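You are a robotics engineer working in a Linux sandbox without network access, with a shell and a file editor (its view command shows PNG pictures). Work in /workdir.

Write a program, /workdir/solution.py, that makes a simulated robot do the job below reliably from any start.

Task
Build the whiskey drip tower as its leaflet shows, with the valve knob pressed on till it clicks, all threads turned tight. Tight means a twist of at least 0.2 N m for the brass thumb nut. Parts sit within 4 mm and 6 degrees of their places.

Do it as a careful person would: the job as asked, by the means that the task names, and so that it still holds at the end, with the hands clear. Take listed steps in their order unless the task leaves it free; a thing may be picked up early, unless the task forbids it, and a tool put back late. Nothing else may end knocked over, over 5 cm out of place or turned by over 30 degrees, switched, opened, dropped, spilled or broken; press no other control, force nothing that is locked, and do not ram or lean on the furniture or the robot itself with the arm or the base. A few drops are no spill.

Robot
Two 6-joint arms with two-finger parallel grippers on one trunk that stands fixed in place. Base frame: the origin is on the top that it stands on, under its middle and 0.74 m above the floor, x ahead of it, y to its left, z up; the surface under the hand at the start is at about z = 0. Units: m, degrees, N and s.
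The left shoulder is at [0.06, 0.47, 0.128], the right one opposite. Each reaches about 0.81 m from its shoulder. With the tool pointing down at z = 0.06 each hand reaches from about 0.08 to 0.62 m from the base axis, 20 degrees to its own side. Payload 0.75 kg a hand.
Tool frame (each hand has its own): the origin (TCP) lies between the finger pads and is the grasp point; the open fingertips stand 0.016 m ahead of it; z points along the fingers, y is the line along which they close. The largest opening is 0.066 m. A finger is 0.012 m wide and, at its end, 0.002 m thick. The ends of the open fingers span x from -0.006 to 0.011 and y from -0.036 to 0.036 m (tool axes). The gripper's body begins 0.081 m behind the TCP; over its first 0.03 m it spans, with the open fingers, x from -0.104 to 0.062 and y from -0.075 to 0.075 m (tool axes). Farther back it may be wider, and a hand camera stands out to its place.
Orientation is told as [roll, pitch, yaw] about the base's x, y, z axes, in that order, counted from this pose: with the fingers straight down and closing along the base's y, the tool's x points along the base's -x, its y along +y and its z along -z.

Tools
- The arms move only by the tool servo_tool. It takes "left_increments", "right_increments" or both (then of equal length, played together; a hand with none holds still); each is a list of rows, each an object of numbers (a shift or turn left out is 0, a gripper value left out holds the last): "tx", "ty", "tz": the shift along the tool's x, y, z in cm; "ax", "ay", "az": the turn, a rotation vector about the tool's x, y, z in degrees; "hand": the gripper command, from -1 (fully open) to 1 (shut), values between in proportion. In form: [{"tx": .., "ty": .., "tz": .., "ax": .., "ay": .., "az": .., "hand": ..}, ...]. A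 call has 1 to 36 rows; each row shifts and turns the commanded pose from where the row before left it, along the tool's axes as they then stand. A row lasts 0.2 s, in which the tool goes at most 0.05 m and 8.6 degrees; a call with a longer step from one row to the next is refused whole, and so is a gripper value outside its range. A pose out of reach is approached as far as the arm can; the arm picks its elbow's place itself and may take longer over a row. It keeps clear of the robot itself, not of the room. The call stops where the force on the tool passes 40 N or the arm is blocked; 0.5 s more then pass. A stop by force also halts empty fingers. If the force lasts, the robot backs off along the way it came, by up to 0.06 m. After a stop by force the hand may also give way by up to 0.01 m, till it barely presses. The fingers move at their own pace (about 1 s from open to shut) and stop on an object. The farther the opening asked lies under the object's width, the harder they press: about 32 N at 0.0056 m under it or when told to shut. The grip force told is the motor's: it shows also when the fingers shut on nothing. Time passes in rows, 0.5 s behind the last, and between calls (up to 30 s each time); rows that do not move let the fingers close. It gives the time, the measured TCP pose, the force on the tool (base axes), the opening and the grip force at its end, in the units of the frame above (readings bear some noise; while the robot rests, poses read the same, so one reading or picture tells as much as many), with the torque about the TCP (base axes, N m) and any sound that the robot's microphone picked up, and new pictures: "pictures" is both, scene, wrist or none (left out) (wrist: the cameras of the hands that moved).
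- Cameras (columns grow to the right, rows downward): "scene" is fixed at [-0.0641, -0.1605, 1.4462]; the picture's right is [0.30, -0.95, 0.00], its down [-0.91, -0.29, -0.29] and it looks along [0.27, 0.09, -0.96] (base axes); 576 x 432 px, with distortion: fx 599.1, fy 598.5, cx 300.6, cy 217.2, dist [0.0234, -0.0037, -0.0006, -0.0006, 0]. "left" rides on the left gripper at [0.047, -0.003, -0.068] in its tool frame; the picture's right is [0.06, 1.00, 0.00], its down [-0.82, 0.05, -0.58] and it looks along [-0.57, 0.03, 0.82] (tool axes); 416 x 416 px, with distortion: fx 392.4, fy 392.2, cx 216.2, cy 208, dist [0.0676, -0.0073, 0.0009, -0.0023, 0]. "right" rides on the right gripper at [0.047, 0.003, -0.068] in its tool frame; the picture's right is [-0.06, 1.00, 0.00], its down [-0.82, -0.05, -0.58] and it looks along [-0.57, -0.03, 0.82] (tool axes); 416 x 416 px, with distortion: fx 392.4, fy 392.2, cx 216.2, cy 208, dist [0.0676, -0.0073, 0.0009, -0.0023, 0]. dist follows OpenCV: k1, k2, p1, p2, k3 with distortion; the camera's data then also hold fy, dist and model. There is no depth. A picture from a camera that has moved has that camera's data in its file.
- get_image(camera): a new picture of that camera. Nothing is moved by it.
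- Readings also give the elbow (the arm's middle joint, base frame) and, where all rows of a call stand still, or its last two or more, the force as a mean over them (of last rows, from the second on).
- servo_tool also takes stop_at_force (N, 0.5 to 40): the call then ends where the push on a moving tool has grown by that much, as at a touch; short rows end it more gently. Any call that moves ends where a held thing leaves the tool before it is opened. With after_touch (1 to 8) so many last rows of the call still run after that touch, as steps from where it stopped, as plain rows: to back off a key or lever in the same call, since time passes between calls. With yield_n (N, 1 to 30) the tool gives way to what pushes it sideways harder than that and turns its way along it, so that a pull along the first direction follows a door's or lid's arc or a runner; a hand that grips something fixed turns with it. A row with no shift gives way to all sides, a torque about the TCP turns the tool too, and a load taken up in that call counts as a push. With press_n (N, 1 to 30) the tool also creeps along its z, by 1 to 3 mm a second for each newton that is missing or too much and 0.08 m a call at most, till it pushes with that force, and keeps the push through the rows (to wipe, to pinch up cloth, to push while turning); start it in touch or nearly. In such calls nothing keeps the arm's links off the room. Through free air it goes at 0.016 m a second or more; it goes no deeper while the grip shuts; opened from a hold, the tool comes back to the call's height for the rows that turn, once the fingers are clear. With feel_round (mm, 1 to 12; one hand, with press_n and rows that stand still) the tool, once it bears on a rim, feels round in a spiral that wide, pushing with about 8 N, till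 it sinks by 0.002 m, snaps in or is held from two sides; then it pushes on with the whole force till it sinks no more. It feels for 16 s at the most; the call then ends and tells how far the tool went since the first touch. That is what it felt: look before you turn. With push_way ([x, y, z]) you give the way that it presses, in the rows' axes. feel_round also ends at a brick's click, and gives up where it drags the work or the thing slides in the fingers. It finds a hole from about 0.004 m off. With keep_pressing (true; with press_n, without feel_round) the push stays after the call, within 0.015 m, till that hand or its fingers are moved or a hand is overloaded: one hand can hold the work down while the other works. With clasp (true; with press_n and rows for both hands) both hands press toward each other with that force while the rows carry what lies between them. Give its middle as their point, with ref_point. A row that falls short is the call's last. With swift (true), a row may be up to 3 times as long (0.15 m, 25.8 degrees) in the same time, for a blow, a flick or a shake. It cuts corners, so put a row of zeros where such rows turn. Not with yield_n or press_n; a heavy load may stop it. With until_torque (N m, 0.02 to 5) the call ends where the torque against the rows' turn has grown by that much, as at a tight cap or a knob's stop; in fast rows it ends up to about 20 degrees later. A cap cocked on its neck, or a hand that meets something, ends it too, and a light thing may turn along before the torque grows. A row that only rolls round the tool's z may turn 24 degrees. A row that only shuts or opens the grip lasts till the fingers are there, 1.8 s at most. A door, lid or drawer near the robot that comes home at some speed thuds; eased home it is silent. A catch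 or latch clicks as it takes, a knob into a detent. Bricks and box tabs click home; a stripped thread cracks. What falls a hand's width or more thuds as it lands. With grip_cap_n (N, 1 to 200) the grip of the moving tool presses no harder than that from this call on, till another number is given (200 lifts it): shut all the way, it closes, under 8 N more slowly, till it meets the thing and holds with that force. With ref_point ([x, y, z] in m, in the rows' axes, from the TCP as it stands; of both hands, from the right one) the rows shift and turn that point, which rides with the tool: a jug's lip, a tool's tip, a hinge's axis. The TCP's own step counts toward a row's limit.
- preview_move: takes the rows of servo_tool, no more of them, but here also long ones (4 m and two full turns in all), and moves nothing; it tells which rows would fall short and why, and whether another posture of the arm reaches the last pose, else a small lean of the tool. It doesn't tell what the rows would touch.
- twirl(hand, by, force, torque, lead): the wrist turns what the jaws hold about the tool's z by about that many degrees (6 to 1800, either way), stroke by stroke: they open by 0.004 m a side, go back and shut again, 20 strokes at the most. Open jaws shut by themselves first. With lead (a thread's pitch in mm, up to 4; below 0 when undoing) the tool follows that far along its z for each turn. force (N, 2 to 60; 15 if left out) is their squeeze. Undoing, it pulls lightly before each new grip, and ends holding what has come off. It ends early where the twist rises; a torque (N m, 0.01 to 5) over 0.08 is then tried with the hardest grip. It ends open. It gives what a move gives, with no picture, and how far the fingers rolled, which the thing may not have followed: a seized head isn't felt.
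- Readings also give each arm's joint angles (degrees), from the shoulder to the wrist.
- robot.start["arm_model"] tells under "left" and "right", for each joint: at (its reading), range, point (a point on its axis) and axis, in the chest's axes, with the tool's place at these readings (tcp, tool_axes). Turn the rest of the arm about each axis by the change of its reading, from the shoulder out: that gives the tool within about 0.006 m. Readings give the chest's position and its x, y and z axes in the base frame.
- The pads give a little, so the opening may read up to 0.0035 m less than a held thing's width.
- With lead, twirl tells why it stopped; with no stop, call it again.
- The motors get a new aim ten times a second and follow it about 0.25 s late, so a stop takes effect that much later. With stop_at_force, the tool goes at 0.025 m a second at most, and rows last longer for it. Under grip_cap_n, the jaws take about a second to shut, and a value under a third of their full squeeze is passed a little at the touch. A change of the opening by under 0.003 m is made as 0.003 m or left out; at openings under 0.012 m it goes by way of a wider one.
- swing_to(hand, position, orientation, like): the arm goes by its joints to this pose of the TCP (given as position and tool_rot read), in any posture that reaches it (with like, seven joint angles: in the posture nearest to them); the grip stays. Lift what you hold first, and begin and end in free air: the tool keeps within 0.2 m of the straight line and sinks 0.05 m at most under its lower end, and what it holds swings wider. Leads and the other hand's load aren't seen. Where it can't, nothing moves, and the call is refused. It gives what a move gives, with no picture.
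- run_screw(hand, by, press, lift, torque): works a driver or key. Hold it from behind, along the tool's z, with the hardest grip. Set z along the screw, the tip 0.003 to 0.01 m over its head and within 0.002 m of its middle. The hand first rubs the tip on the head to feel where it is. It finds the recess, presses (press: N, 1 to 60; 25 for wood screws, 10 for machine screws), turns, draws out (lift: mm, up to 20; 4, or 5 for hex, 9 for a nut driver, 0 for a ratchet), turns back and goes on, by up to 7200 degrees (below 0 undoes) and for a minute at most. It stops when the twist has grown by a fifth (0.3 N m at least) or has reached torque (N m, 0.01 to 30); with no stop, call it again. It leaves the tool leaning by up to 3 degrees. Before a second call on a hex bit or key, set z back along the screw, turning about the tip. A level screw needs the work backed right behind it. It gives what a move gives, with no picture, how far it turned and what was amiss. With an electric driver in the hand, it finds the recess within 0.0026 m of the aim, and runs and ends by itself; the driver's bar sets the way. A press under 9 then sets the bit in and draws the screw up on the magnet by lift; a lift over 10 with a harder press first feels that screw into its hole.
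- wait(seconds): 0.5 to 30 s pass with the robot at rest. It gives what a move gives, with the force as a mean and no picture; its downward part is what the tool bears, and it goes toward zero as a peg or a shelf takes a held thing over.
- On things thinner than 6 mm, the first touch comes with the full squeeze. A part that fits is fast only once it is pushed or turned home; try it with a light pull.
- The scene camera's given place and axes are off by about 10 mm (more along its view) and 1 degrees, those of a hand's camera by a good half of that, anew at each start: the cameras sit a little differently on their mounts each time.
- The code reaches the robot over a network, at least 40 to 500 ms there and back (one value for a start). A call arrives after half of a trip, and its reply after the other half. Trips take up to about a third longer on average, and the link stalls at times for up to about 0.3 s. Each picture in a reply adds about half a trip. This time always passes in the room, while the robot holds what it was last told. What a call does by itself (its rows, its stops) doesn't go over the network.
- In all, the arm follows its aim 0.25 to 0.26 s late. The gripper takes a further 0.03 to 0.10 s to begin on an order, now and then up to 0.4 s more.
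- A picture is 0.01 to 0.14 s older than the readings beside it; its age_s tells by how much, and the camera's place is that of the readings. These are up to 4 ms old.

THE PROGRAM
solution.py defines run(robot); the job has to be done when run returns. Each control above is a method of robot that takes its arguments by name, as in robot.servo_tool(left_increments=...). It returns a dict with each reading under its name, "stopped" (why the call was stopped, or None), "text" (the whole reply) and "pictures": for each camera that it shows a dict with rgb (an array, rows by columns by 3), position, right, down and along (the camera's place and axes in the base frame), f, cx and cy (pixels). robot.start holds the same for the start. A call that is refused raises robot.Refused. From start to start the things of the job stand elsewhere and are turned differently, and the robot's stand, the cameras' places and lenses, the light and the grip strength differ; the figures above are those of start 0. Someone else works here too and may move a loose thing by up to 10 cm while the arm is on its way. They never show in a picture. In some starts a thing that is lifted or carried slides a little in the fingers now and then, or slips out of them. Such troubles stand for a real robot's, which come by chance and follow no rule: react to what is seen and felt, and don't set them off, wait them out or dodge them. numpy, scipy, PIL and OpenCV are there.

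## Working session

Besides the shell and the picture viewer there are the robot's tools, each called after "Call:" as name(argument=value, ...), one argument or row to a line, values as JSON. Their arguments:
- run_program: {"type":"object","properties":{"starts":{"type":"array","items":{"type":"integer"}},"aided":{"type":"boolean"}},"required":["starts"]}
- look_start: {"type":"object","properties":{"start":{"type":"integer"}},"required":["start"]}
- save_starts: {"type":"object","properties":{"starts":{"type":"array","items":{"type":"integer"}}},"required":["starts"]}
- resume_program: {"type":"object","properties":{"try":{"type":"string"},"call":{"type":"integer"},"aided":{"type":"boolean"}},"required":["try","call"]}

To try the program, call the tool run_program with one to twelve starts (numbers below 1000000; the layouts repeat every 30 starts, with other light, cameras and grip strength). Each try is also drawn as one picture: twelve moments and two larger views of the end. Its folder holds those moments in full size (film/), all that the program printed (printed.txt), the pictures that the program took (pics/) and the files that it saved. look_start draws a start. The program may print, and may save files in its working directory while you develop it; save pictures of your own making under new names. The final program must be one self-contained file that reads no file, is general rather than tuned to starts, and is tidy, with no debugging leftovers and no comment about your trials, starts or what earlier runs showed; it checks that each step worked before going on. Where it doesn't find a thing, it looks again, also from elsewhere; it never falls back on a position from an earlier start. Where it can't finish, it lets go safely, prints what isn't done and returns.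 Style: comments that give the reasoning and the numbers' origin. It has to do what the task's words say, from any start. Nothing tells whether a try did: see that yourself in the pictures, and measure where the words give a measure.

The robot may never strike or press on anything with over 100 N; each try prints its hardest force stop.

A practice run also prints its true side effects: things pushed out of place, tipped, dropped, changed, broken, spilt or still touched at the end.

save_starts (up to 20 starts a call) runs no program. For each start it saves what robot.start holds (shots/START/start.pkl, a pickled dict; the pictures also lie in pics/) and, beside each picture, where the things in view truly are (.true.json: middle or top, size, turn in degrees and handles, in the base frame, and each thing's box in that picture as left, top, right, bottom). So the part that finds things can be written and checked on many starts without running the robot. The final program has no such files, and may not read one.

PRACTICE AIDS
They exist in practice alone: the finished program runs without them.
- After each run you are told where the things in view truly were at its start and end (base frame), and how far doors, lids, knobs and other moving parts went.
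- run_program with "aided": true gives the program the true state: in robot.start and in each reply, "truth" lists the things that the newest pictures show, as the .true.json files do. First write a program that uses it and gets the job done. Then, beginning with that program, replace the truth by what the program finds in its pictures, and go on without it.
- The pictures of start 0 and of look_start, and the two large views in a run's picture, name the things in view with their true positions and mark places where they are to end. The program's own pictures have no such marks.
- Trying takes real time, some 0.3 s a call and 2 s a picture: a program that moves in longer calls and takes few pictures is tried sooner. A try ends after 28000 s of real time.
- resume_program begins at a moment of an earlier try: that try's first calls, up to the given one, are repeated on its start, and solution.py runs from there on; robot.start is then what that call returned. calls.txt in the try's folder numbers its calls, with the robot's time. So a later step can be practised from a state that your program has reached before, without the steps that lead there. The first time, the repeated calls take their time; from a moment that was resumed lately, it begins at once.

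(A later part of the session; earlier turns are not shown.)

```bash
cd /workdir; cat src/g_shape.py src/h_parts.py src/i_fit.py
```

```text
# ---------------------------------------------------------------- the shapes of the parts

class Shape:
    """A part's form in its own axes (origin in the middle of its underside), given in millimetres.

    `turned` lists (x, y, outline) of round pieces; an outline is a closed loop of (radius, height) that
    runs outward along the underside, up the outside and back. `plate` is (low corner, high corner) of a
    flat piece, and `bores` lists (x, y, radius) of the holes through it. `shade` gives the least and the
    greatest (brightness, redness) that it shows, in log colours counted from those of the table.
    """

    GRAIN = 0.25 * MM

    def __init__(self, name, shade, outline=None, turned=(), plate=None, bores=(), glassy=False):
        self.name, self.shade, self.glassy = name, np.array(shade), glassy
        self.turned = [(np.array([x, y, 0]) * MM, np.array(loop, float) * MM)
                       for x, y, loop in ([(0, 0, outline)] if outline else turned)]
        self.plate = None if plate is None else np.array(plate, float) * MM
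        self.bores = np.array(bores, float).reshape(-1, 3) * MM
        self.round = plate is None
        self.height = max([loop[:, 1].max() for _, loop in self.turned] + ([] if self.round else [self.plate[1, 2]]))
        self.radius = self.turned[0][1][:, 0].max() if self.round else length(self.plate[1, :2])
        self.middle = np.array([0, 0, self.height / 2])
        self.sections = []
        for _, loop in self.turned:
            section = np.zeros((loop.max(0) / self.GRAIN + 3).astype(int)[::-1], np.uint8)
            self.sections.append(cv2.fillPoly(section, [np.round(loop / self.GRAIN).astype(np.int32)], 1) > 0)
        self.creases = self.find_creases()

    def find_creases(self):
        """Points, directions and outward normals along all sharp edges."""
        found = []

        def circle(centre, radius, height, outward):
            angle = np.linspace(0, 2 * math.pi, int(np.clip(radius / (0.5 * MM), 14, 48)), endpoint=False)
            ray = np.c_[np.cos(angle), np.sin(angle), 0 * angle]
            found.append((centre + radius * ray + height * UP, np.cross(UP, ray), outward[0] * ray + outward[1] * UP))

        for centre, loop in self.turned:
            ways = unit(np.roll(loop, -1, 0) - loop)
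            for (radius, height), way in zip(loop, unit(ways + np.roll(ways, 1, 0))):
                if radius > 0:
                    circle(centre, radius, height, (way[1], -way[0]))
        if not self.round:
            for level, side in zip(self.plate[:, 2], (-0.7, 0.7)):
                for x, y, radius in self.bores:
                    circle(np.array([x, y, 0]), radius, level, (-0.7, side))
                corners = np.array([(self.plate[i, 0], self.plate[j, 1], level)
                                    for i, j in ((0, 0), (1, 0), (1, 1), (0, 1))])
                for start, end in zip(corners, np.roll(corners, -1, 0)):
                    way = np.tile(unit(end - start), (24, 1))
                    found.append((np.linspace(start, end, 26)[1:-1], way, 0.7 * np.cross(way, UP) + side * UP))
        return [np.vstack(column) for column in zip(*found)]

    def bands(self):
        """(centre, radius, bottom, top) of stacked cylinders that enclose the round pieces."""
        bands = []
        for centre, loop in self.turned:
            for start, end in zip(loop, np.roll(loop, -1, 0)):
                if end[1] > start[1]:
                    marks = np.linspace(start, end, 2 + int(abs(end[0] - start[0]) / (6 * MM)))
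                    bands += [(centre, max(a[0], b[0]), a[1], b[1]) for a, b in zip(marks, marks[1:])]
        return bands

    def solids(self, pose):
        return [drum(pose @ frame(centre), *size) for centre, *size in self.bands] + (
            [] if self.round else [block(pose, *self.plate)])

    def skin(self):
        """Points all over the outside, about a centimetre apart."""
        if not self.round:
            x, y = np.meshgrid(*(np.linspace(low, high, 12) for low, high in self.plate.T[:2]))
            return np.c_[x.ravel(), y.ravel(), np.full(x.size, self.plate[:, 2].mean())]
        return np.array([(radius * math.cos(angle), radius * math.sin(angle), height)
                         for _, radius, bottom, top in self.bands
                         for height in np.linspace(bottom, top, 2 + int((top - bottom) / 0.016))
                         for angle in np.linspace(0, 2 * math.pi, 4 + int(radius / 0.004), endpoint=False)])

    def balls(self, pose):
        return np.c_[carry(pose, self.skin), np.full(len(self.skin), 2 * MM)]

    def contains(self, points):
        inside = np.zeros(points.shape[:-1], bool)
        for (centre, _), section in zip(self.turned, self.sections):
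            radius = np.hypot(points[..., 0] - centre[0], points[..., 1] - centre[1])
            inside |= section[np.clip(np.round(points[..., 2] / self.GRAIN), -1, section.shape[0] - 1).astype(int),
                              np.minimum(np.round(radius / self.GRAIN), section.shape[1] - 1).astype(int)]
        if not self.round:
            solid = ((points > self.plate[0]) & (points < self.plate[1])).all(-1)
            for x, y, radius in self.bores:
                solid &= np.hypot(points[..., 0] - x, points[..., 1] - y) > radius
            inside |= solid
        return inside

    def edges(self, eye):
        """Points and directions of the creases and outlines seen from `eye`, and which are seen directly."""
        found = [self.creases]
        for centre, loop in self.turned:
            to_eye = eye - centre
            for start, end in zip(loop, np.roll(loop, -1, 0)):
                run = end - start
                if run[1] < 2.5 * MM:
                    continue
                # A wall's outline lies where its normal is square to the line of sight.
                cosine = (start[0] + run[0] / run[1] * (to_eye[2] - start[1])) / (length(to_eye[:2]) + 1e-9)
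                if abs(cosine) > 0.98:
                    continue
                count = int(np.clip(length(run) / (3.5 * MM), 2, 70))
                along = start + (np.arange(count)[:, None] + 0.5) / count * run
                for angle in math.atan2(to_eye[1], to_eye[0]) + np.array([-1, 1]) * math.acos(cosine):
                    ray = np.array([math.cos(angle), math.sin(angle), 0])
                    way = np.tile(unit(run[0] * ray + run[1] * UP), (count, 1))
                    found.append((centre + along[:, :1] * ray + along[:, 1:] * UP, way, np.tile(ray, (count, 1))))
        points, ways, outward = (np.vstack(column) for column in zip(*found))
        steps = np.arange(0.5, min(2 * self.radius + self.height, 0.09) / MM, 1.8)[:, None, None] * MM
        direct = ~self.contains(points + 0.6 * MM * outward + steps * unit(eye - points)).any(0)
        shown = direct | self.glassy
        return points[shown], ways[shown], direct[shown]


class Part:
    def __init__(self, shape, pose):
        self.shape, self.pose = shape, pose
        self.fitted = False     # whether it is in its place in the tower
        self.astray = False     # whether it has left the place where it was last known

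    @property
    def middle(self):
        return carry(self.pose, self.shape.middle)


def tube(bore, outer, height, bevel):
    return [(bore + bevel, 0), (outer, 0), (outer, height), (bore + bevel, height), (bore, height - bevel), (bore, bevel)]


# Forms and shades are as measured in close pictures of the parts.
PALE, RED, BLACK = ((-0.5, -2), (2, -0.08)), ((-1.2, 0.22), (0.1, 2)), ((-3, -1), (-0.3, 0.15))
WOODEN, WALNUT = ((-0.55, -0.2), (0.35, 0.25)), ((-0.8, -0.35), (-0.12, 0.08))
BRASS, STEEL = ((-0.8, -0.2), (1, 2)), ((-0.5, -0.6), (0.4, 0.05))
ROD_PLACES = [(0, 55), (-55, -40), (55, -40)]
FOOT = Shape("tower foot", PALE, plate=((-90, -75, 0), (90, 85, 18)),
             turned=[(0, 0, [(29.5, 18), (33, 18), (33, 24), (29.5, 24)])]
             + [(x, y, [(0, 18), (4, 18), (4, 247), (2.8, 250), (0, 250)]) for x, y in ROD_PLACES])
DECK = Shape("walnut tower deck", WALNUT, plate=((-68, -54, 0), (68, 69, 8)),
             bores=[(0, 0, 24.6)] + [(x, y, 5) for x, y in ROD_PLACES])
FLASK = Shape("catch flask", PALE, [(0, 0), (28, 0), (28, 34), (14.8, 54), (14.8, 68), (12.2, 68), (12.2, 53.5),
                                    (25.4, 33.5), (25.4, 3), (0, 3)], glassy=True)
JAR = Shape("clear spice jar", PALE, [(2, 0), (5, 0), (23.7, 13), (23.7, 22), (29, 22), (29, 70), (26, 70), (26, 26),
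                                      (2.8, 26)], glassy=True)
TANK = Shape("amber whiskey tank", RED, [(2, 0), (5, 0), (23.7, 13), (23.7, 22), (29, 22), (29, 82), (26.3, 82),
                                         (26, 26), (4, 26)], glassy=True)
FILTER = Shape("stem filter", PALE, [(0, 0), (24.7, 0), (24.7, 4), (6, 4), (6, 76.5), (4.6, 78), (0, 78)])
BASKET = Shape("spice basket", RED, [(7, 0), (24.7, 0), (24.7, 56), (21.4, 56), (21.4, 4), (7, 4)])
SPREADER = Shape("drip spreader", PALE, [(6.5, 0), (27, 0), (27, 4), (12, 4), (12, 16), (6.5, 16)])
VALVE = Shape("valve rod", STEEL, [(0, 0), (3, 0), (3, 9), (6, 9), (6, 80), (5, 81), (3.5, 81), (3.5, 90), (2.7, 91),
                                   (0, 91)])
LID = Shape("tank lid", WOODEN, [(6.6, 0), (25.3, 0), (25.3, 7), (29, 7), (29, 19), (6.6, 19)])
SHORT = Shape("short copper spacer", RED, tube(4.5, 8, 88, 0.8))
LONG = Shape("long black spacer", BLACK, tube(4.5, 8, 108, 0.8))
NUT = Shape("brass thumb nut", BRASS, [(4.6, 0), (7.5, 0), (7.5, 5.2), (12.8, 5.2), (12.8, 15), (4.6, 15)])
KNOB = Shape("black valve knob", BLACK, [(4, 0), (11, 0), (11, 14), (9, 17), (0, 17), (0, 10), (4, 10)])
STAND = Shape("ring stand", WOODEN, [(24.5, 0), (29.5, 0), (29.5, 23), (24.5, 23)])
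HELD_VALVE = Shape("valve rod in its holder", STEEL, [(0, 0), (9, 0), (9, 13), (6, 13), (6, 83), (5, 84), (3.5, 84),
                                                      (3.5, 93), (2.7, 94), (0, 94)])
HOLDER = Shape("valve rod's holder", WOODEN, [(3.5, 0), (9, 0), (9, 13), (3.5, 13)])
TRAY = Shape("tray", WOODEN, plate=((-150, -150, 0), (150, 150, 8)))
KIT = [STAND] * 2 + [DECK] * 2 + [SHORT, LONG, NUT] * 3 + [
    FLASK, JAR, FILTER, BASKET, SPREADER, TANK, HELD_VALVE, LID, KNOB]


# ---------------------------------------------------------------- fitting shapes to pictures

class Guess:
    """A shape about where it is thought to be, for `fit` to improve.

    It may be off by `shift` along `axes` and by `twist` about them (one number or three each). `hiding` are
    solids that may stand before it, and `focus` (a point and a radius) picks out the piece that matters.
    """

    def __init__(self, shape, pose, shift, twist, axes=np.eye(3), hiding=(), focus=None):
        self.shape, self.pose, self.hiding, self.focus = shape, pose, hiding, focus
        self.pivot = shape.middle if focus is None else carry(inverse(pose), focus[0])
        self.firmness = linalg.block_diag(*(axes / np.square(size) @ axes.T for size in (shift, twist)))
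        self.score = 0.0    # from 0 to 1, how much of its edges was found

    def profiles(self, view, reach):
        """For each edge point in a view: the contrast across it out to `reach` pixels, how it moves with the pose,
        and its weight."""
        points, ways, direct = self.shape.edges(carry(inverse(self.pose), view.eye))
        points, ways = carry(self.pose, points), ways @ self.pose[:3, :3].T
        pixels = view.project(points)
        keep = view.shows(points)
        if self.focus:
            keep &= length(points - self.focus[0]) < self.focus[1]
        if self.hiding and keep.any():
            sight = np.arange(2, 130, 4)[:, None, None] * MM * unit(view.eye - points[keep])
            keep[keep] = (distances(points[keep] + sight, self.hiding) > 0).all(0)
        points, ways, direct, pixels = points[keep], ways[keep], direct[keep], pixels[keep]
        if len(points) < 6:
            return None
        along = unit(view.project(points + MM * ways) - pixels)
        across = along[:, ::-1] * (1, -1)
        slope = ((view.project(points + 1e-4 * np.eye(3)[:, None]) - pixels) * across).sum(-1).T / 1e-4
        slope = np.c_[slope, np.cross(points - carry(self.pose, self.pivot), slope)]
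        grid = pixels[:, None] + across[:, None] * np.arange(-reach - 0.5, reach + 1, 0.5)[:, None]
        strip = sum(sample(view.soft, grid + step * along[:, None]) for step in (-1.5, 0, 1.5)) / 3
        return length(strip[:, 2:] - strip[:, :-2]), slope, np.where(direct, 1.0, 0.4)


def best_shifts(contrast, slope, weight, firmness, firsts):
    """Tries whole grids of shifts, three numbers at a time, so that a fit does not settle on the nearest wrong edge."""
    peaks = np.where(contrast >= ndimage.maximum_filter1d(contrast, 5, axis=1), contrast, 0) ** 2
    merit = np.log(0.08 + ndimage.gaussian_filter1d(peaks / (peaks + 4 * EDGE_FLOOR ** 2), 2.4, axis=1)).astype(np.float32)
    merit[:, [0, -1]] = merit.mean(1, keepdims=True)
    grid = np.array(list(itertools.product(np.linspace(-2.4, 2.4, 11), repeat=3)))
    grid = grid[length(grid) < 2.7]
    step = np.zeros(len(firmness))
    for first in firsts:
        own = slice(first, first + 3)
        tries = grid @ np.linalg.cholesky(np.linalg.inv(firmness[own, own])).T
        rows = np.flatnonzero(slope[:, own].any(1))
        step[own] = 0
        if len(rows) and abs(tries).max() > 0.5 * MM:
            columns = np.round(2 * (slope[rows] @ step + tries @ slope[rows, own].T)).astype(int) + merit.shape[1] // 2
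            gain = merit[rows, np.clip(columns, 0, merit.shape[1] - 1)] @ weight[rows]
            step[own] = tries[np.argmax(gain - length(grid) ** 2)]
    return step


def fit(guesses, views, blur=(0, 2.0, 1.2, 0.8), slack=None):
    """Moves shapes until their edges lie on those in the pictures.

    The edges are blurred by each of `blur` in turn (pixels; 0 stands for a search over the whole range).
    `slack` tells for each view how far its camera may be off; what all shapes in a view are off by is then
    put down to the camera, so that their places relative to each other come out right.
    """
    views = [copy.copy(view.prepared()) for view in views]
    slack = np.full(len(views), 1e-5) if slack is None else np.maximum(slack, 1e-5)
    firmness = linalg.block_diag(*(guess.firmness for guess in guesses), np.diag(np.repeat(slack, 3) ** -2.0))
    moved, first_view = np.zeros(len(firmness)), 6 * len(guesses)
    for width in blur:
        reach = int(2.5 * width + 2) if width else 24
        found = []
        for (i, guess), (j, view) in itertools.product(enumerate(guesses), enumerate(views)):
            profiles = guess.profiles(view, reach)
            if profiles:
                contrast, own, weight = profiles
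                slope = np.zeros((len(own), len(moved)))
                slope[:, 6 * i:6 * i + 6] = own
                slope[:, first_view + 3 * j:first_view + 3 * j + 3] = -own[:, :3]
                found.append((contrast, slope, weight, np.full(len(own), i)))
        if not found:
            return guesses
        contrast, slope, weight, owner = (np.concatenate(column) for column in zip(*found))
        offsets = np.arange(-reach, reach + 0.1, 0.5)
        # Each point shares one vote among the edges near it; a flat strip casts next to none.
        votes = contrast ** 2 / ((contrast ** 2).sum(1, keepdims=True) + 2 * EDGE_FLOOR ** 2 * reach ** 0.5)
        step = np.zeros(len(moved))
        if not width:
            step = best_shifts(contrast, slope, weight, firmness,
                               [*range(first_view, len(moved), 3), *range(0, first_view, 6)] * 2)
        for _ in range(6 if width else 0):
            miss = offsets - (slope @ step)[:, None]
            share = votes * np.exp(-0.5 * (miss / width) ** 2)
            trust = weight / (share.sum(1) + 0.1) / (4 * width ** 2)
            step += 1.5 * np.linalg.solve((slope.T * (trust * share.sum(1))) @ slope + firmness,
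                                          slope.T @ (trust * (share * miss).sum(1)) - firmness @ (moved + step))
        moved += step
        for guess, own in zip(guesses, step[:first_view].reshape(-1, 6)):
            pivot = carry(guess.pose, guess.pivot)
            guess.pose = frame(pivot) @ nudge(own) @ frame(-pivot) @ guess.pose
        for view, shift in zip(views, step[first_view:].reshape(-1, 3)):
            view.pose = frame(shift) @ view.pose
    on_edge = np.where(abs(offsets - (slope @ step)[:, None]) <= 1, contrast, 0).max(1)
    sharp = weight * np.clip(on_edge / EDGE_FLOOR - 0.5, 0, 1) * (on_edge / (contrast.max(1) + 1e-6)) ** 2
    for i, guess in enumerate(guesses):
        guess.score = float(sharp[owner == i].sum() / (weight[owner == i].sum() + 10))
    fit.views = views #D
    return guesses
```

```bash
cd /workdir; cat src/j_find.py src/k_survey.py
```

```text
# ---------------------------------------------------------------- finding parts

TILE = 0.03
TILE_SHIFTS = np.array([(x, y, 0) for x in range(-5, 5) for y in range(-5, 5)]) * TILE / 10
TRAY_TOP, DECK_REST = 0.008, 0.02
BENCH_LOW, BENCH_HIGH = np.array([-0.01, -0.56]), np.array([0.74, 0.59])


@functools.cache
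def outlines(shape, count=72):
    """A fixed number of edge points and directions, as seen from 0, 10, ... 180 degrees off the shape's axis."""
    found = []
    for angle in np.arange(19) * 10 * DEG * shape.round:
        points, ways, direct = shape.edges(shape.middle + 0.3 * turn(1, angle + 0.01)[:, 2])
        chosen = np.flatnonzero(direct)[np.linspace(0, direct.sum() - 1, count).astype(int)]
        found.append((points[chosen] - shape.middle, ways[chosen]))
    return np.array(found)


@functools.cache
def rests(shape, tilts):
    """Rotations in which a shape may lie, so close that its rim is within 4 mm of one; and its middle's height."""
    if not shape.round:
        rotations = np.tile(turn(2, np.arange(0, 360, 4) * DEG), (2, 1, 1))
        return rotations, np.repeat([DECK_REST - TRAY_TOP / 2, 0], 90) + shape.middle[2]
    arm = math.hypot(shape.radius / 2, shape.height / 2)
    rotations = np.concatenate([turn(2, np.linspace(0, 2 * math.pi, 1 + int(arm * math.sin(tilt * DEG) / 0.0013),
                                                    endpoint=False)) @ turn(1, tilt * DEG) for tilt in tilts])
    return rotations, -((shape.skin - shape.middle) @ rotations[:, 2].T).min(0)


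def views_of(views, point, count):
    """The views that show most of the room around a point, from ways as unlike as can be."""
    around = point + 0.025 * np.vstack([np.eye(3), -np.eye(3), np.zeros(3)])
    worth = np.array([view.clear_at(view.project(around)).mean() / length(view.eye - point) for view in views])
    ways = unit(np.array([view.eye for view in views]) - point)
    chosen, apart = [], np.full(len(views), 0.6)
    while len(chosen) < count and (worth * apart).max() > 0.1:
        chosen.append(np.argmax(worth * apart))
        apart = np.minimum(apart, length(ways - ways[chosen[-1]]))
    return [views[i] for i in chosen]


def tile_scores(shape, tilts, centre, views):
    """How well each way of lying, at each spot of a tile, matches the edges in the views."""
    rotations, heights = rests(shape, tilts)
    middles = centre + heights[:, None] * UP
    total, seen = 0, 60
    for view in views:
        sight = (unit(view.eye - middles)[:, None] @ rotations)[:, 0]
        facing = rotations @ turn(2, np.arctan2(sight[:, 1], sight[:, 0]) * shape.round)
        edges = outlines(shape)[np.round(np.arccos(np.clip(sight[:, 2], -1, 1)) / (10 * DEG)).astype(int)]
        points, ways = np.moveaxis(edges @ np.swapaxes(facing, 1, 2)[:, None], 1, 0)
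        pixels = view.project(points + middles[:, None])
        along = view.project(points + middles[:, None] + MM * ways) - pixels
        kind = np.round(np.arctan2(along[..., 1], along[..., 0]) * 8 / math.pi).astype(int) % 8
        maps, clear = view.edge_maps, view.clear_at(pixels)
        column, row = np.moveaxis(np.round(pixels / 2).astype(int) + MAP_RIM, -1, 0)
        spots = np.where(clear, (kind * maps.shape[1] + row) * maps.shape[2] + column, 0)
        shifts = np.round((view.project(middles[0] + TILE_SHIFTS) - view.project(middles[0])) / 2).astype(int)
        total = total + maps.take(spots[..., None] + shifts @ (1, maps.shape[2]), mode="clip").sum(1, np.int16)
        seen = seen + clear.sum(1)
    return total / (100.0 * seen[:, None])


def right_shade(shape, pose, views):
    """Whether what lies at a pose has the shape's brightness and redness."""
    inner = carry(pose, shape.middle + 0.7 * (shape.skin - shape.middle))
    colours = []
    for view in views:
        pixels = view.project(inner)
        pixels = pixels[view.clear_at(pixels)]
        if len(pixels):
            colours.append(sample(view.soft, pixels[None])[0] - view.wood)
    if not colours:
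        return False
    red, green, blue = np.vstack(colours).T
    shade = np.array([np.median(red + green + blue) / 3, np.median(red - blue)])
    return bool(((shade > shape.shade[0]) & (shade < shape.shade[1])).all())


def overlap(first, second):
    """Whether two things (with a shape and a pose) could not both be where they are said to be."""
    return any((distances(carry(a.pose, a.shape.middle + 0.7 * (a.shape.skin - a.shape.middle)),
                          b.shape.solids(b.pose)) < 0).mean() > 0.15 for a, b in ((first, second), (second, first)))


def sightings(shape, tilts, tiles, views, known, count):
    """Fitted guesses at the places that look most like a shape; `tiles` are (centre, views)."""
    rotations, heights = rests(shape, tilts)
    matches = []
    for centre, near in tiles:
        # A deck is slow to try in all its turns, so only where the dark wood is.
        if shape.round or right_shade(shape, frame(centre + 0.01 * UP), near):
            scores = tile_scores(shape, tilts, centre, near)
            rest, shift = np.unravel_index(scores.argmax(), scores.shape)
            middle = centre + TILE_SHIFTS[shift] + heights[rest] * UP
            matches.append((scores.max(), frame(middle, rotations[rest]) @ frame(-shape.middle), near))
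    guesses = []
    for score, pose, near in sorted(matches, key=lambda match: -match[0])[:60]:
        guess = Guess(shape, pose, 4 * MM, 8 * DEG if shape.round else (1 * DEG, 1 * DEG, 3 * DEG))
        middle = carry(pose, shape.middle)
        if len(guesses) == count or score < 0.2:
            break
        if (all(length(middle - carry(other.pose, shape.middle)) > 0.015 for other in guesses)
                and right_shade(shape, pose, near) and not any(overlap(guess, part) for part in known)):
            guesses += fit([guess], views_of(views, middle, 6), (3, 1.5, 0.8))
            guess.score = (guess.score + score) / 2
    return guesses


def settled(shape, pose):
    """A part that is the same from both ends is taken as top up, and one that is all but upright as upright."""
    if shape in (SHORT, LONG) and pose[2, 2] < 0:
        pose = pose @ frame(2 * shape.middle, turn(0, math.pi))
    if tilt_of(pose) < 2.5 * DEG + 0.6 * MM / max(shape.radius, shape.height / 2):
        middle = carry(pose, shape.middle)
        pose = frame(middle, upright_to(pose[:3, 2]).T) @ frame(-middle) @ pose
    return pose


def resting_places(room, low=BENCH_LOW, high=BENCH_HIGH):
    """Tile centres over a piece of the table, and over the plates that lie or stand there."""
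    centres = np.array([(x, y, TRAY_TOP / 2) for x in np.arange(low[0], high[0], TILE)
                        for y in np.arange(low[1], high[1], TILE)])
    levels = [centres[distances(centres + 0.01 * UP, room.fixed[1:]) > 0]]
    for part in room.known():
        if not part.shape.round:
            local = carry(inverse(part.pose), levels[0])[:, :2]
            over = ((local > part.shape.plate[0, :2] - 0.01) & (local < part.shape.plate[1, :2] + 0.01)).all(1)
            levels.append(levels[0][over] * (1, 1, 0) + (part.pose[2, 3] + part.shape.plate[1, 2]) * UP)
    return np.vstack(levels)


def find_parts(shapes, views, centres, known):
    """Looks for the shapes on the tiles, clear of the known parts: upright first, then leaning, lying or overturned."""
    tiles = [(centre, views_of(views, centre + 0.025 * UP, 5)) for centre in centres]
    tiles = [tile for tile in tiles if len(tile[1]) > 1]
    missing, found, guesses = list(shapes), [], []
    # A fair match is taken only once no other way of lying has given a good one.
    for tilts, enough in (((0, 13), 0.5), ((26, 40, 55, 68, 90), 0.5), ((180,), 0.39)):
        guesses += [guess for shape in dict.fromkeys(missing) if shape.round or not tilts[0]
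                    for guess in sightings(shape, tilts, tiles, views, known + found, missing.count(shape) + 3)]
        for guess in sorted(guesses, key=lambda guess: -guess.score):
            if (guess.shape in missing and guess.score > enough
                    and not any(overlap(guess, part) for part in known + found)):
                missing.remove(guess.shape)
                found.append(Part(guess.shape, settled(guess.shape, guess.pose)))
                say('   found', guess.shape.name, guess.pose[:3, 3] / MM, 'tilt %.0f score %.2f' % (tilt_of(guess.pose) / DEG, guess.score)) #D
    return found


def find_foot(views, slab):
    """The foot's pose, from the slab's outline; of its four turns only one has the rods in their places."""
    half, pitch = 0.2, 1.5 * MM
    hits, looks = np.sum([granite_in(view, slab, half, pitch) for view in views], 0)
    granite = cv2.morphologyEx((hits > 0.5 * looks).astype(np.uint8), cv2.MORPH_CLOSE, np.ones((7, 7)))
    granite = cv2.morphologyEx(granite, cv2.MORPH_OPEN, cv2.getStructuringElement(cv2.MORPH_ELLIPSE, (31, 31)))
    outlines_found = cv2.findContours(granite, cv2.RETR_EXTERNAL, cv2.CHAIN_APPROX_NONE)[0]
    if not outlines_found:
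        raise Trouble("the foot's slab does not show")
    middle, _, angle = cv2.minAreaRect(max(outlines_found, key=cv2.contourArea))
    middle = np.r_[slab[:2] - half + pitch * np.array(middle), 0]
    turns = [fit([Guess(FOOT, frame(middle, turn(2, (angle + more) * DEG)) @ frame(-FOOT.plate.mean(0) * (1, 1, 0)),
                        (5 * MM, 5 * MM, 0.1 * MM), (0.05 * DEG, 0.05 * DEG, 3 * DEG))], views[::3], (5, 3, 1.5))[0]
             for more in (0, 90, 180, 270)]
    best = max(turns, key=lambda guess: guess.score)
    best = fit([Guess(FOOT, best.pose, (2 * MM, 2 * MM, 0.01 * MM), (0.01 * DEG, 0.01 * DEG, DEG))], views,
               (3, 1.5, 0.8))[0]
    if best.score < 0.55:
        raise Trouble("the foot does not look as it should")
    return Part(FOOT, best.pose)


def find_leaflet(views):
    """Obstacles for the leaflet, a pale A3 sheet that leans back by 30 degrees, its stand and the wall behind."""
    centre, half, pitch = np.array([0.55, 0.0]), 0.45, 3 * MM
    hits = looks = 0
    for view in views:
        top, seen = view.from_above(centre, 0, half, pitch)
        top = np.log(top.astype(np.float32) + 20) - view.wood
        hits, looks = hits + (seen & (top[..., 0] - top[..., 2] < -0.2) & (top.mean(-1) > 0.05)), looks + seen
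    pale = (hits / np.maximum(looks, 1)).astype(np.float32)
    # Its lower edge: pale for a strip behind it, not so before it and beside it.
    pattern = np.full((160, 16), -1.0, np.float32)
    pattern[10:150, 6:] = 1
    match = cv2.filter2D(pale, -1, pattern, anchor=(6, 80))[:, :int((0.66 - centre[0] + half) / pitch)]
    row, column = np.unravel_index(match.argmax(), match.shape)
    corner = frame((*(centre - half + pitch * np.array([column, row])), 0))
    return [block(corner @ frame(rotation=turn(1, 30 * DEG)), (-0.006, -0.218, -0.02), (0.06, 0.218, 0.305)),
            block(corner, (0.05, -0.218, 0), (0.3, 0.218, 0.08)), block(corner, (0.195, -1, -1), (1, 1, 2))]


def find_trays(views, parts):
    """The decks lie side by side at the far end of one tray; the valve rod stands at the far end of the other."""
    decks = [part.pose for part in parts if part.shape is DECK]
    poses = [frame((part.pose[0, 3] - 0.103, part.pose[1, 3], 0)) for part in parts if part.shape is HOLDER]
    if len(decks) == 2:
        poses.append(frame((decks[0][:3, 3] + decks[1][:3, 3]) / 2 * (1, 1, 0), decks[0][:3, :3]) @ frame((0, -0.057, 0)))
    return [Part(TRAY, fit([Guess(TRAY, pose, (6 * MM, 6 * MM, 0.01 * MM), (0.01 * DEG, 0.01 * DEG, 2 * DEG))],
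                           views, (0, 3, 1.5))[0].pose) for pose in poses]


# ---------------------------------------------------------------- getting to know the bench

ROD_TIP = 0.25
TALLEST_LOOSE = 0.125       # a long spacer on its tray, and a little more


class Bench:
    """The arms, what they know of the bench, and how they look at it."""

    def __init__(self, robot):
        self.link = Link(robot)
        self.arms = [Arm(self.link, name) for name in ("left", "right")]
        self.room = Room(self.arms)
        self.foot = None
        self.marks = []     # the slab's speckles in some views: places in the foot's axes, and descriptors

    def other(self, arm):
        return self.arms[arm is self.arms[0]]

    def nearer_arm(self, point):
        return self.arms[int(point[1] < 0)]

    def park(self, arm):
        """High over the arm's own end of the table, out of the other one's way."""
        home = arm.joints_for(frame((0.33, -0.41 * arm.side, 0.33), leaning(math.pi, -10 * DEG)))
        if abs(arm.joints - home).max() > 4 * DEG:
            self.room.travel(arm, home)

    def rise(self, arm):
        """The hands start lower than the rods' tips, so they go straight up, leaning as far as the reach asks."""
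        start = arm.tool
        outward = unit((start[:3, 3] - arm.shoulder) * (1, 1, 0))
        for lean in range(0, 60, 8):
            goal = frame((*start[:2, 3], 0.32), nudge(np.r_[0, 0, 0, np.cross(outward, UP) * lean * DEG])[:3, :3]
                         @ start[:3, :3])
            path = arm.straight(goal)
            if arm.in_range(path, 8 * DEG).all() and arm.in_range(path[-1]):
                arm.follow(arm.paced(path, 0.02))
                return
        raise Trouble("the %s hand cannot rise" % arm.name)

    def look_at(self, arm, target, ranges, elevations, prefer=None, **options):
        """A picture of `target` from the handiest free posture; `prefer` adds a cost to (postures, ways of looking)."""
        postures, sights = self.room.viewpoints(arm, np.asarray(target, float), ranges, elevations, **options)
        cost = 0.25 * abs(postures - arm.joints).max(1) + 0.1 * abs(postures[:, 3])
        if prefer:
            cost += prefer(postures, sights)
        for best in np.argsort(cost)[:4]:
            try:
                self.room.travel(arm, postures[best])
            except NoWay:
                continue
            return arm.look()
        return None

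    def watch(self, arm, point, without, ranges=(0.16, 0.2, 0.25), elevations=(8, 20, 35, 50)):
        """Two close pictures of a point, from ways as nearly level and as nearly square to each other as can be."""
        without = without + [part for part in self.room.parts if part.shape.glassy]
        if arm.opening < OPEN - 2 * MM:
            arm.grip(OPEN)
        postures, sights = self.room.viewpoints(arm, point, ranges, elevations, 0.026, without)
        eyes = (arm.tool_at(postures) @ arm.mount)[:, :3, 3]
        level = unit(sights * (1, 1, 0))
        cost = 1.5 * sights[:, 2] ** 2 + 5 * length(eyes - point) + 0.1 * abs(postures[:, 3])
        alike = 3 * (level @ level.T) ** 2 + 0.15 * abs(postures[:, None] - postures).max(-1, initial=0)
        ahead = (cost + alike).min(1, initial=np.inf)
        views = []
        for _ in range(min(6, len(postures))):
            best = np.argmin(cost + ahead + 0.15 * abs(postures - arm.joints).max(1))
            cost[best] = np.inf
            try:
                self.room.travel(arm, postures[best], (0.022,))
            except NoWay:
                continue
            views.append(arm.look())
            ahead = alike[best]
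            if len(views) == 2:
                break
        return views

    def overview(self, arm, spots):
        """Pictures from about 0.38 m up, as nearly straight down on each spot as the arm can get."""
        views = [self.look_at(arm, (x, y, 0.1), (0.28, 0.33), (85, 72, 60, 48), without=self.room.parts,
                              prefer=lambda _, sights: 1.5 * sights[:, 2]) for x, y in spots]
        return [view for view in views if view]

    def find_slab(self):
        """The slab's middle, to a few centimetres, since the cameras are not calibrated yet."""
        centre, half, pitch = np.array([0.38, 0.0]), 0.45, 1.5 * MM
        hits = looks = 0
        for y in (0.04, 0.26):
            for arm in self.arms:
                for view in self.overview(arm, [(x, -y * arm.side) for x in (0.44, 0.26)]):
                    granite, seen = granite_in(view, centre, half, pitch)
                    hits, looks = hits + granite.astype(np.float32), looks + seen.astype(np.float32)
                self.park(arm)
            share = cv2.blur(hits / np.maximum(looks, 1), (100, 100))
            if share.max() > 0.5:
                rows, columns = np.nonzero(share > 0.9 * share.max())
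                return np.r_[centre - half + pitch * np.array([columns.mean(), rows.mean()]), SLAB_TOP]
        raise Trouble("the foot is nowhere to be seen")

    def slab_views(self, arm, slab, count=7):
        """Views with the joints as unlike as can be, and the slab off the middle, which tells range from scale."""
        postures = np.vstack([self.room.viewpoints(arm, slab + 0.06 * turn(2, angle)[:, 0], (0.32, 0.42), (50, 68))[0]
                              for angle in np.arange(4) * math.pi / 2])
        chosen = [postures[np.argmin(length(postures - arm.joints))]]
        while len(chosen) < count:
            apart = length((postures[:, None] - np.array(chosen)) * (2, 2, 2, 1, 1, 0.7)).min(1)
            chosen.append(postures[np.argmax(apart)])
        views = []
        for joints in sorted(chosen, key=lambda joints: joints[5]):
            try:
                self.room.travel(arm, joints)
            except NoWay:
                continue
            views.append(arm.look())
        return views

    def sweep(self, arm, shift=0.0):
        """Pictures of the arm's whole half of the table."""
        return self.overview(arm, [(x + shift, (shift - y) * arm.side) for row, y in enumerate((0.46, 0.33, 0.2, 0.06))
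                                   for x in (0.14, 0.3, 0.45, 0.59)[::1 if row % 2 else -1]])

    def survey(self):
        """Calibrates both arms and finds the foot, the furniture and the parts."""
        here, room = np.eye(4), self.room
        for arm in self.arms:
            self.rise(arm)
        room.unseen = [block(here, (0.1, -0.3, 0), (0.8, 0.3, ROD_TIP + 0.01))]
        for arm in self.arms:
            self.park(arm)
        slab = self.find_slab()
        room.unseen = [block(here, (0.0, -0.38, 0), (0.8, 0.38, TALLEST_LOOSE)),
                       block(here, (0.15, -0.6, 0), (0.8, 0.6, TALLEST_LOOSE)),
                       block(here, (0.55, -0.32, 0), (0.8, 0.28, ROD_TIP + 0.02)), drum(frame(slab), 0.12, 0, ROD_TIP)]
        views = []
        for arm in self.arms:
            views += self.sweep(arm) + self.slab_views(arm, slab)
            self.park(arm)
        for more in (10, 13, 0):
            near = [view for view in views if view.clear_at(view.project(slab))]
            used, left_over = calibrate(near, slab)
            say('calibrate', len(near), len(used), left_over / MM) #D
            if left_over < 0.25 * MM and all(sum(view.arm is arm for view in used) >= 5 for arm in self.arms):
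                break
            if not more:
                raise Trouble("the cameras could not be calibrated")
            for arm in self.arms:
                views += self.slab_views(arm, slab, more)
                self.park(arm)
        for view in views:
            if view not in used:
                view.place()
        for view in views: vdump(view) #D
        self.foot = find_foot(near, slab)
        self.foot.fitted = True
        room.parts.append(self.foot)
        self.learn_slab(near)
        leaflet = find_leaflet(views)
        room.fixed[1:2] = leaflet[::-1]
        self.take_in(find_parts(KIT, views, resting_places(room), room.known()))
        room.parts += find_trays(views, room.parts)
        room.unseen = []
        say('foot', self.foot.pose[:3, 3] / MM, yaw_of(self.foot.pose) / DEG, 'trays', [(p.pose[:2, 3] / MM, round(yaw_of(p.pose) / DEG)) for p in room.parts if p.shape is TRAY], 'parts', len(room.parts)) #D

    def learn_slab(self, views):
        middle = carry(self.foot.pose, (0, 0, SLAB_TOP))
        for view in views_of(views, middle, 4):
            bearings, descriptors = speckles(view, middle)
            self.marks.append((on_slab(inverse(self.foot.pose) @ view.pose, bearings), descriptors))

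    def find_tower(self, arm):
        """Finds the foot again by its speckles, with all that stands on it, in case it has been pushed."""
        middle, pairs = carry(self.foot.pose, (0, 0, SLAB_TOP)), [np.zeros((0, 4))]
        for ranges in ((0.28, 0.34), (0.42,)):
            for view in self.watch(arm, middle + 0.02 * UP, self.room.parts, ranges, (35, 50)):
                bearings, descriptors = speckles(view, middle, 0.22)
                for places, known in self.marks:
                    found = pair_up(known, descriptors)
                    pairs.append(np.c_[places[found[:, 0]], on_slab(view.pose, bearings[found[:, 1]])])
            before, now = np.hsplit(np.vstack(pairs), 2)
            matrix, agree = cv2.estimateAffinePartial2D(before / MM, now / MM) if len(now) > 60 else (None, None)
            if matrix is not None and agree.sum() > 60:
                rotation, agree = turn(2, yaw_of(matrix)), agree.ravel() > 0
                foot = frame((*(now - before @ rotation[:2, :2].T)[agree].mean(0), self.foot.pose[2, 3]), rotation)
                moved = foot @ inverse(self.foot.pose)
                say('   tower', (foot[:3, 3] - self.foot.pose[:3, 3]) / MM, 'yaw %.2f' % (yaw_of(moved) / DEG), agree.sum()) #D
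                for part in self.room.parts:
                    if part.fitted:
                        part.pose = moved @ part.pose
                return
        raise Trouble("the foot does not show")

    def take_in(self, parts):
        for part in parts:
            if part.shape is HELD_VALVE:
                self.room.parts += [Part(HOLDER, part.pose), Part(VALVE, part.pose @ frame((0, 0, 3 * MM)))]
            else:
                self.room.parts.append(part)

    def search(self, shape, around=None, keep_out=()):
        """Looks for a part that was moved, dropped or overlooked: first around a point, then all over the table."""
        room, shapes, views = self.room, [shape], []
        if shape is VALVE and all(part.shape is not HOLDER for part in room.parts):
            shapes = [HELD_VALVE]
        free = [arm for arm in self.arms if not arm.load]
        try:
            if around is not None:
                room.unseen = [*keep_out, drum(frame(around * (1, 1, 0)), 0.14, 0, shape.height + DECK_REST)]
                for arm in sorted(free, key=lambda arm: length(arm.shoulder - around)):
                    views += self.overview(arm, [around[:2] + 0.07 * turn(2, angle)[:2, 0]
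                                                 for angle in np.arange(5) * 72 * DEG])
                    self.park(arm)
                    places = resting_places(room, around[:2] - 0.15, around[:2] + 0.16)
                    if found := find_parts(shapes, views, places, room.known()):
                        return found
            room.unseen = [*keep_out, block(np.eye(4), (0.15, -0.6, 0), (0.8, 0.6, TALLEST_LOOSE))]
            for shift in (-0.03, 0.035):
                for arm in free:
                    views += self.sweep(arm, shift)
                    self.park(arm)
                if found := find_parts(shapes, views, resting_places(room), room.known()):
                    return found
        finally:
            room.unseen = []
            for view in views: vdump(view, 'search %s %.0f' % (shape.name, self.link.reading['t'])) #D
        raise Trouble("the %s is nowhere to be seen" % shape.name)
```

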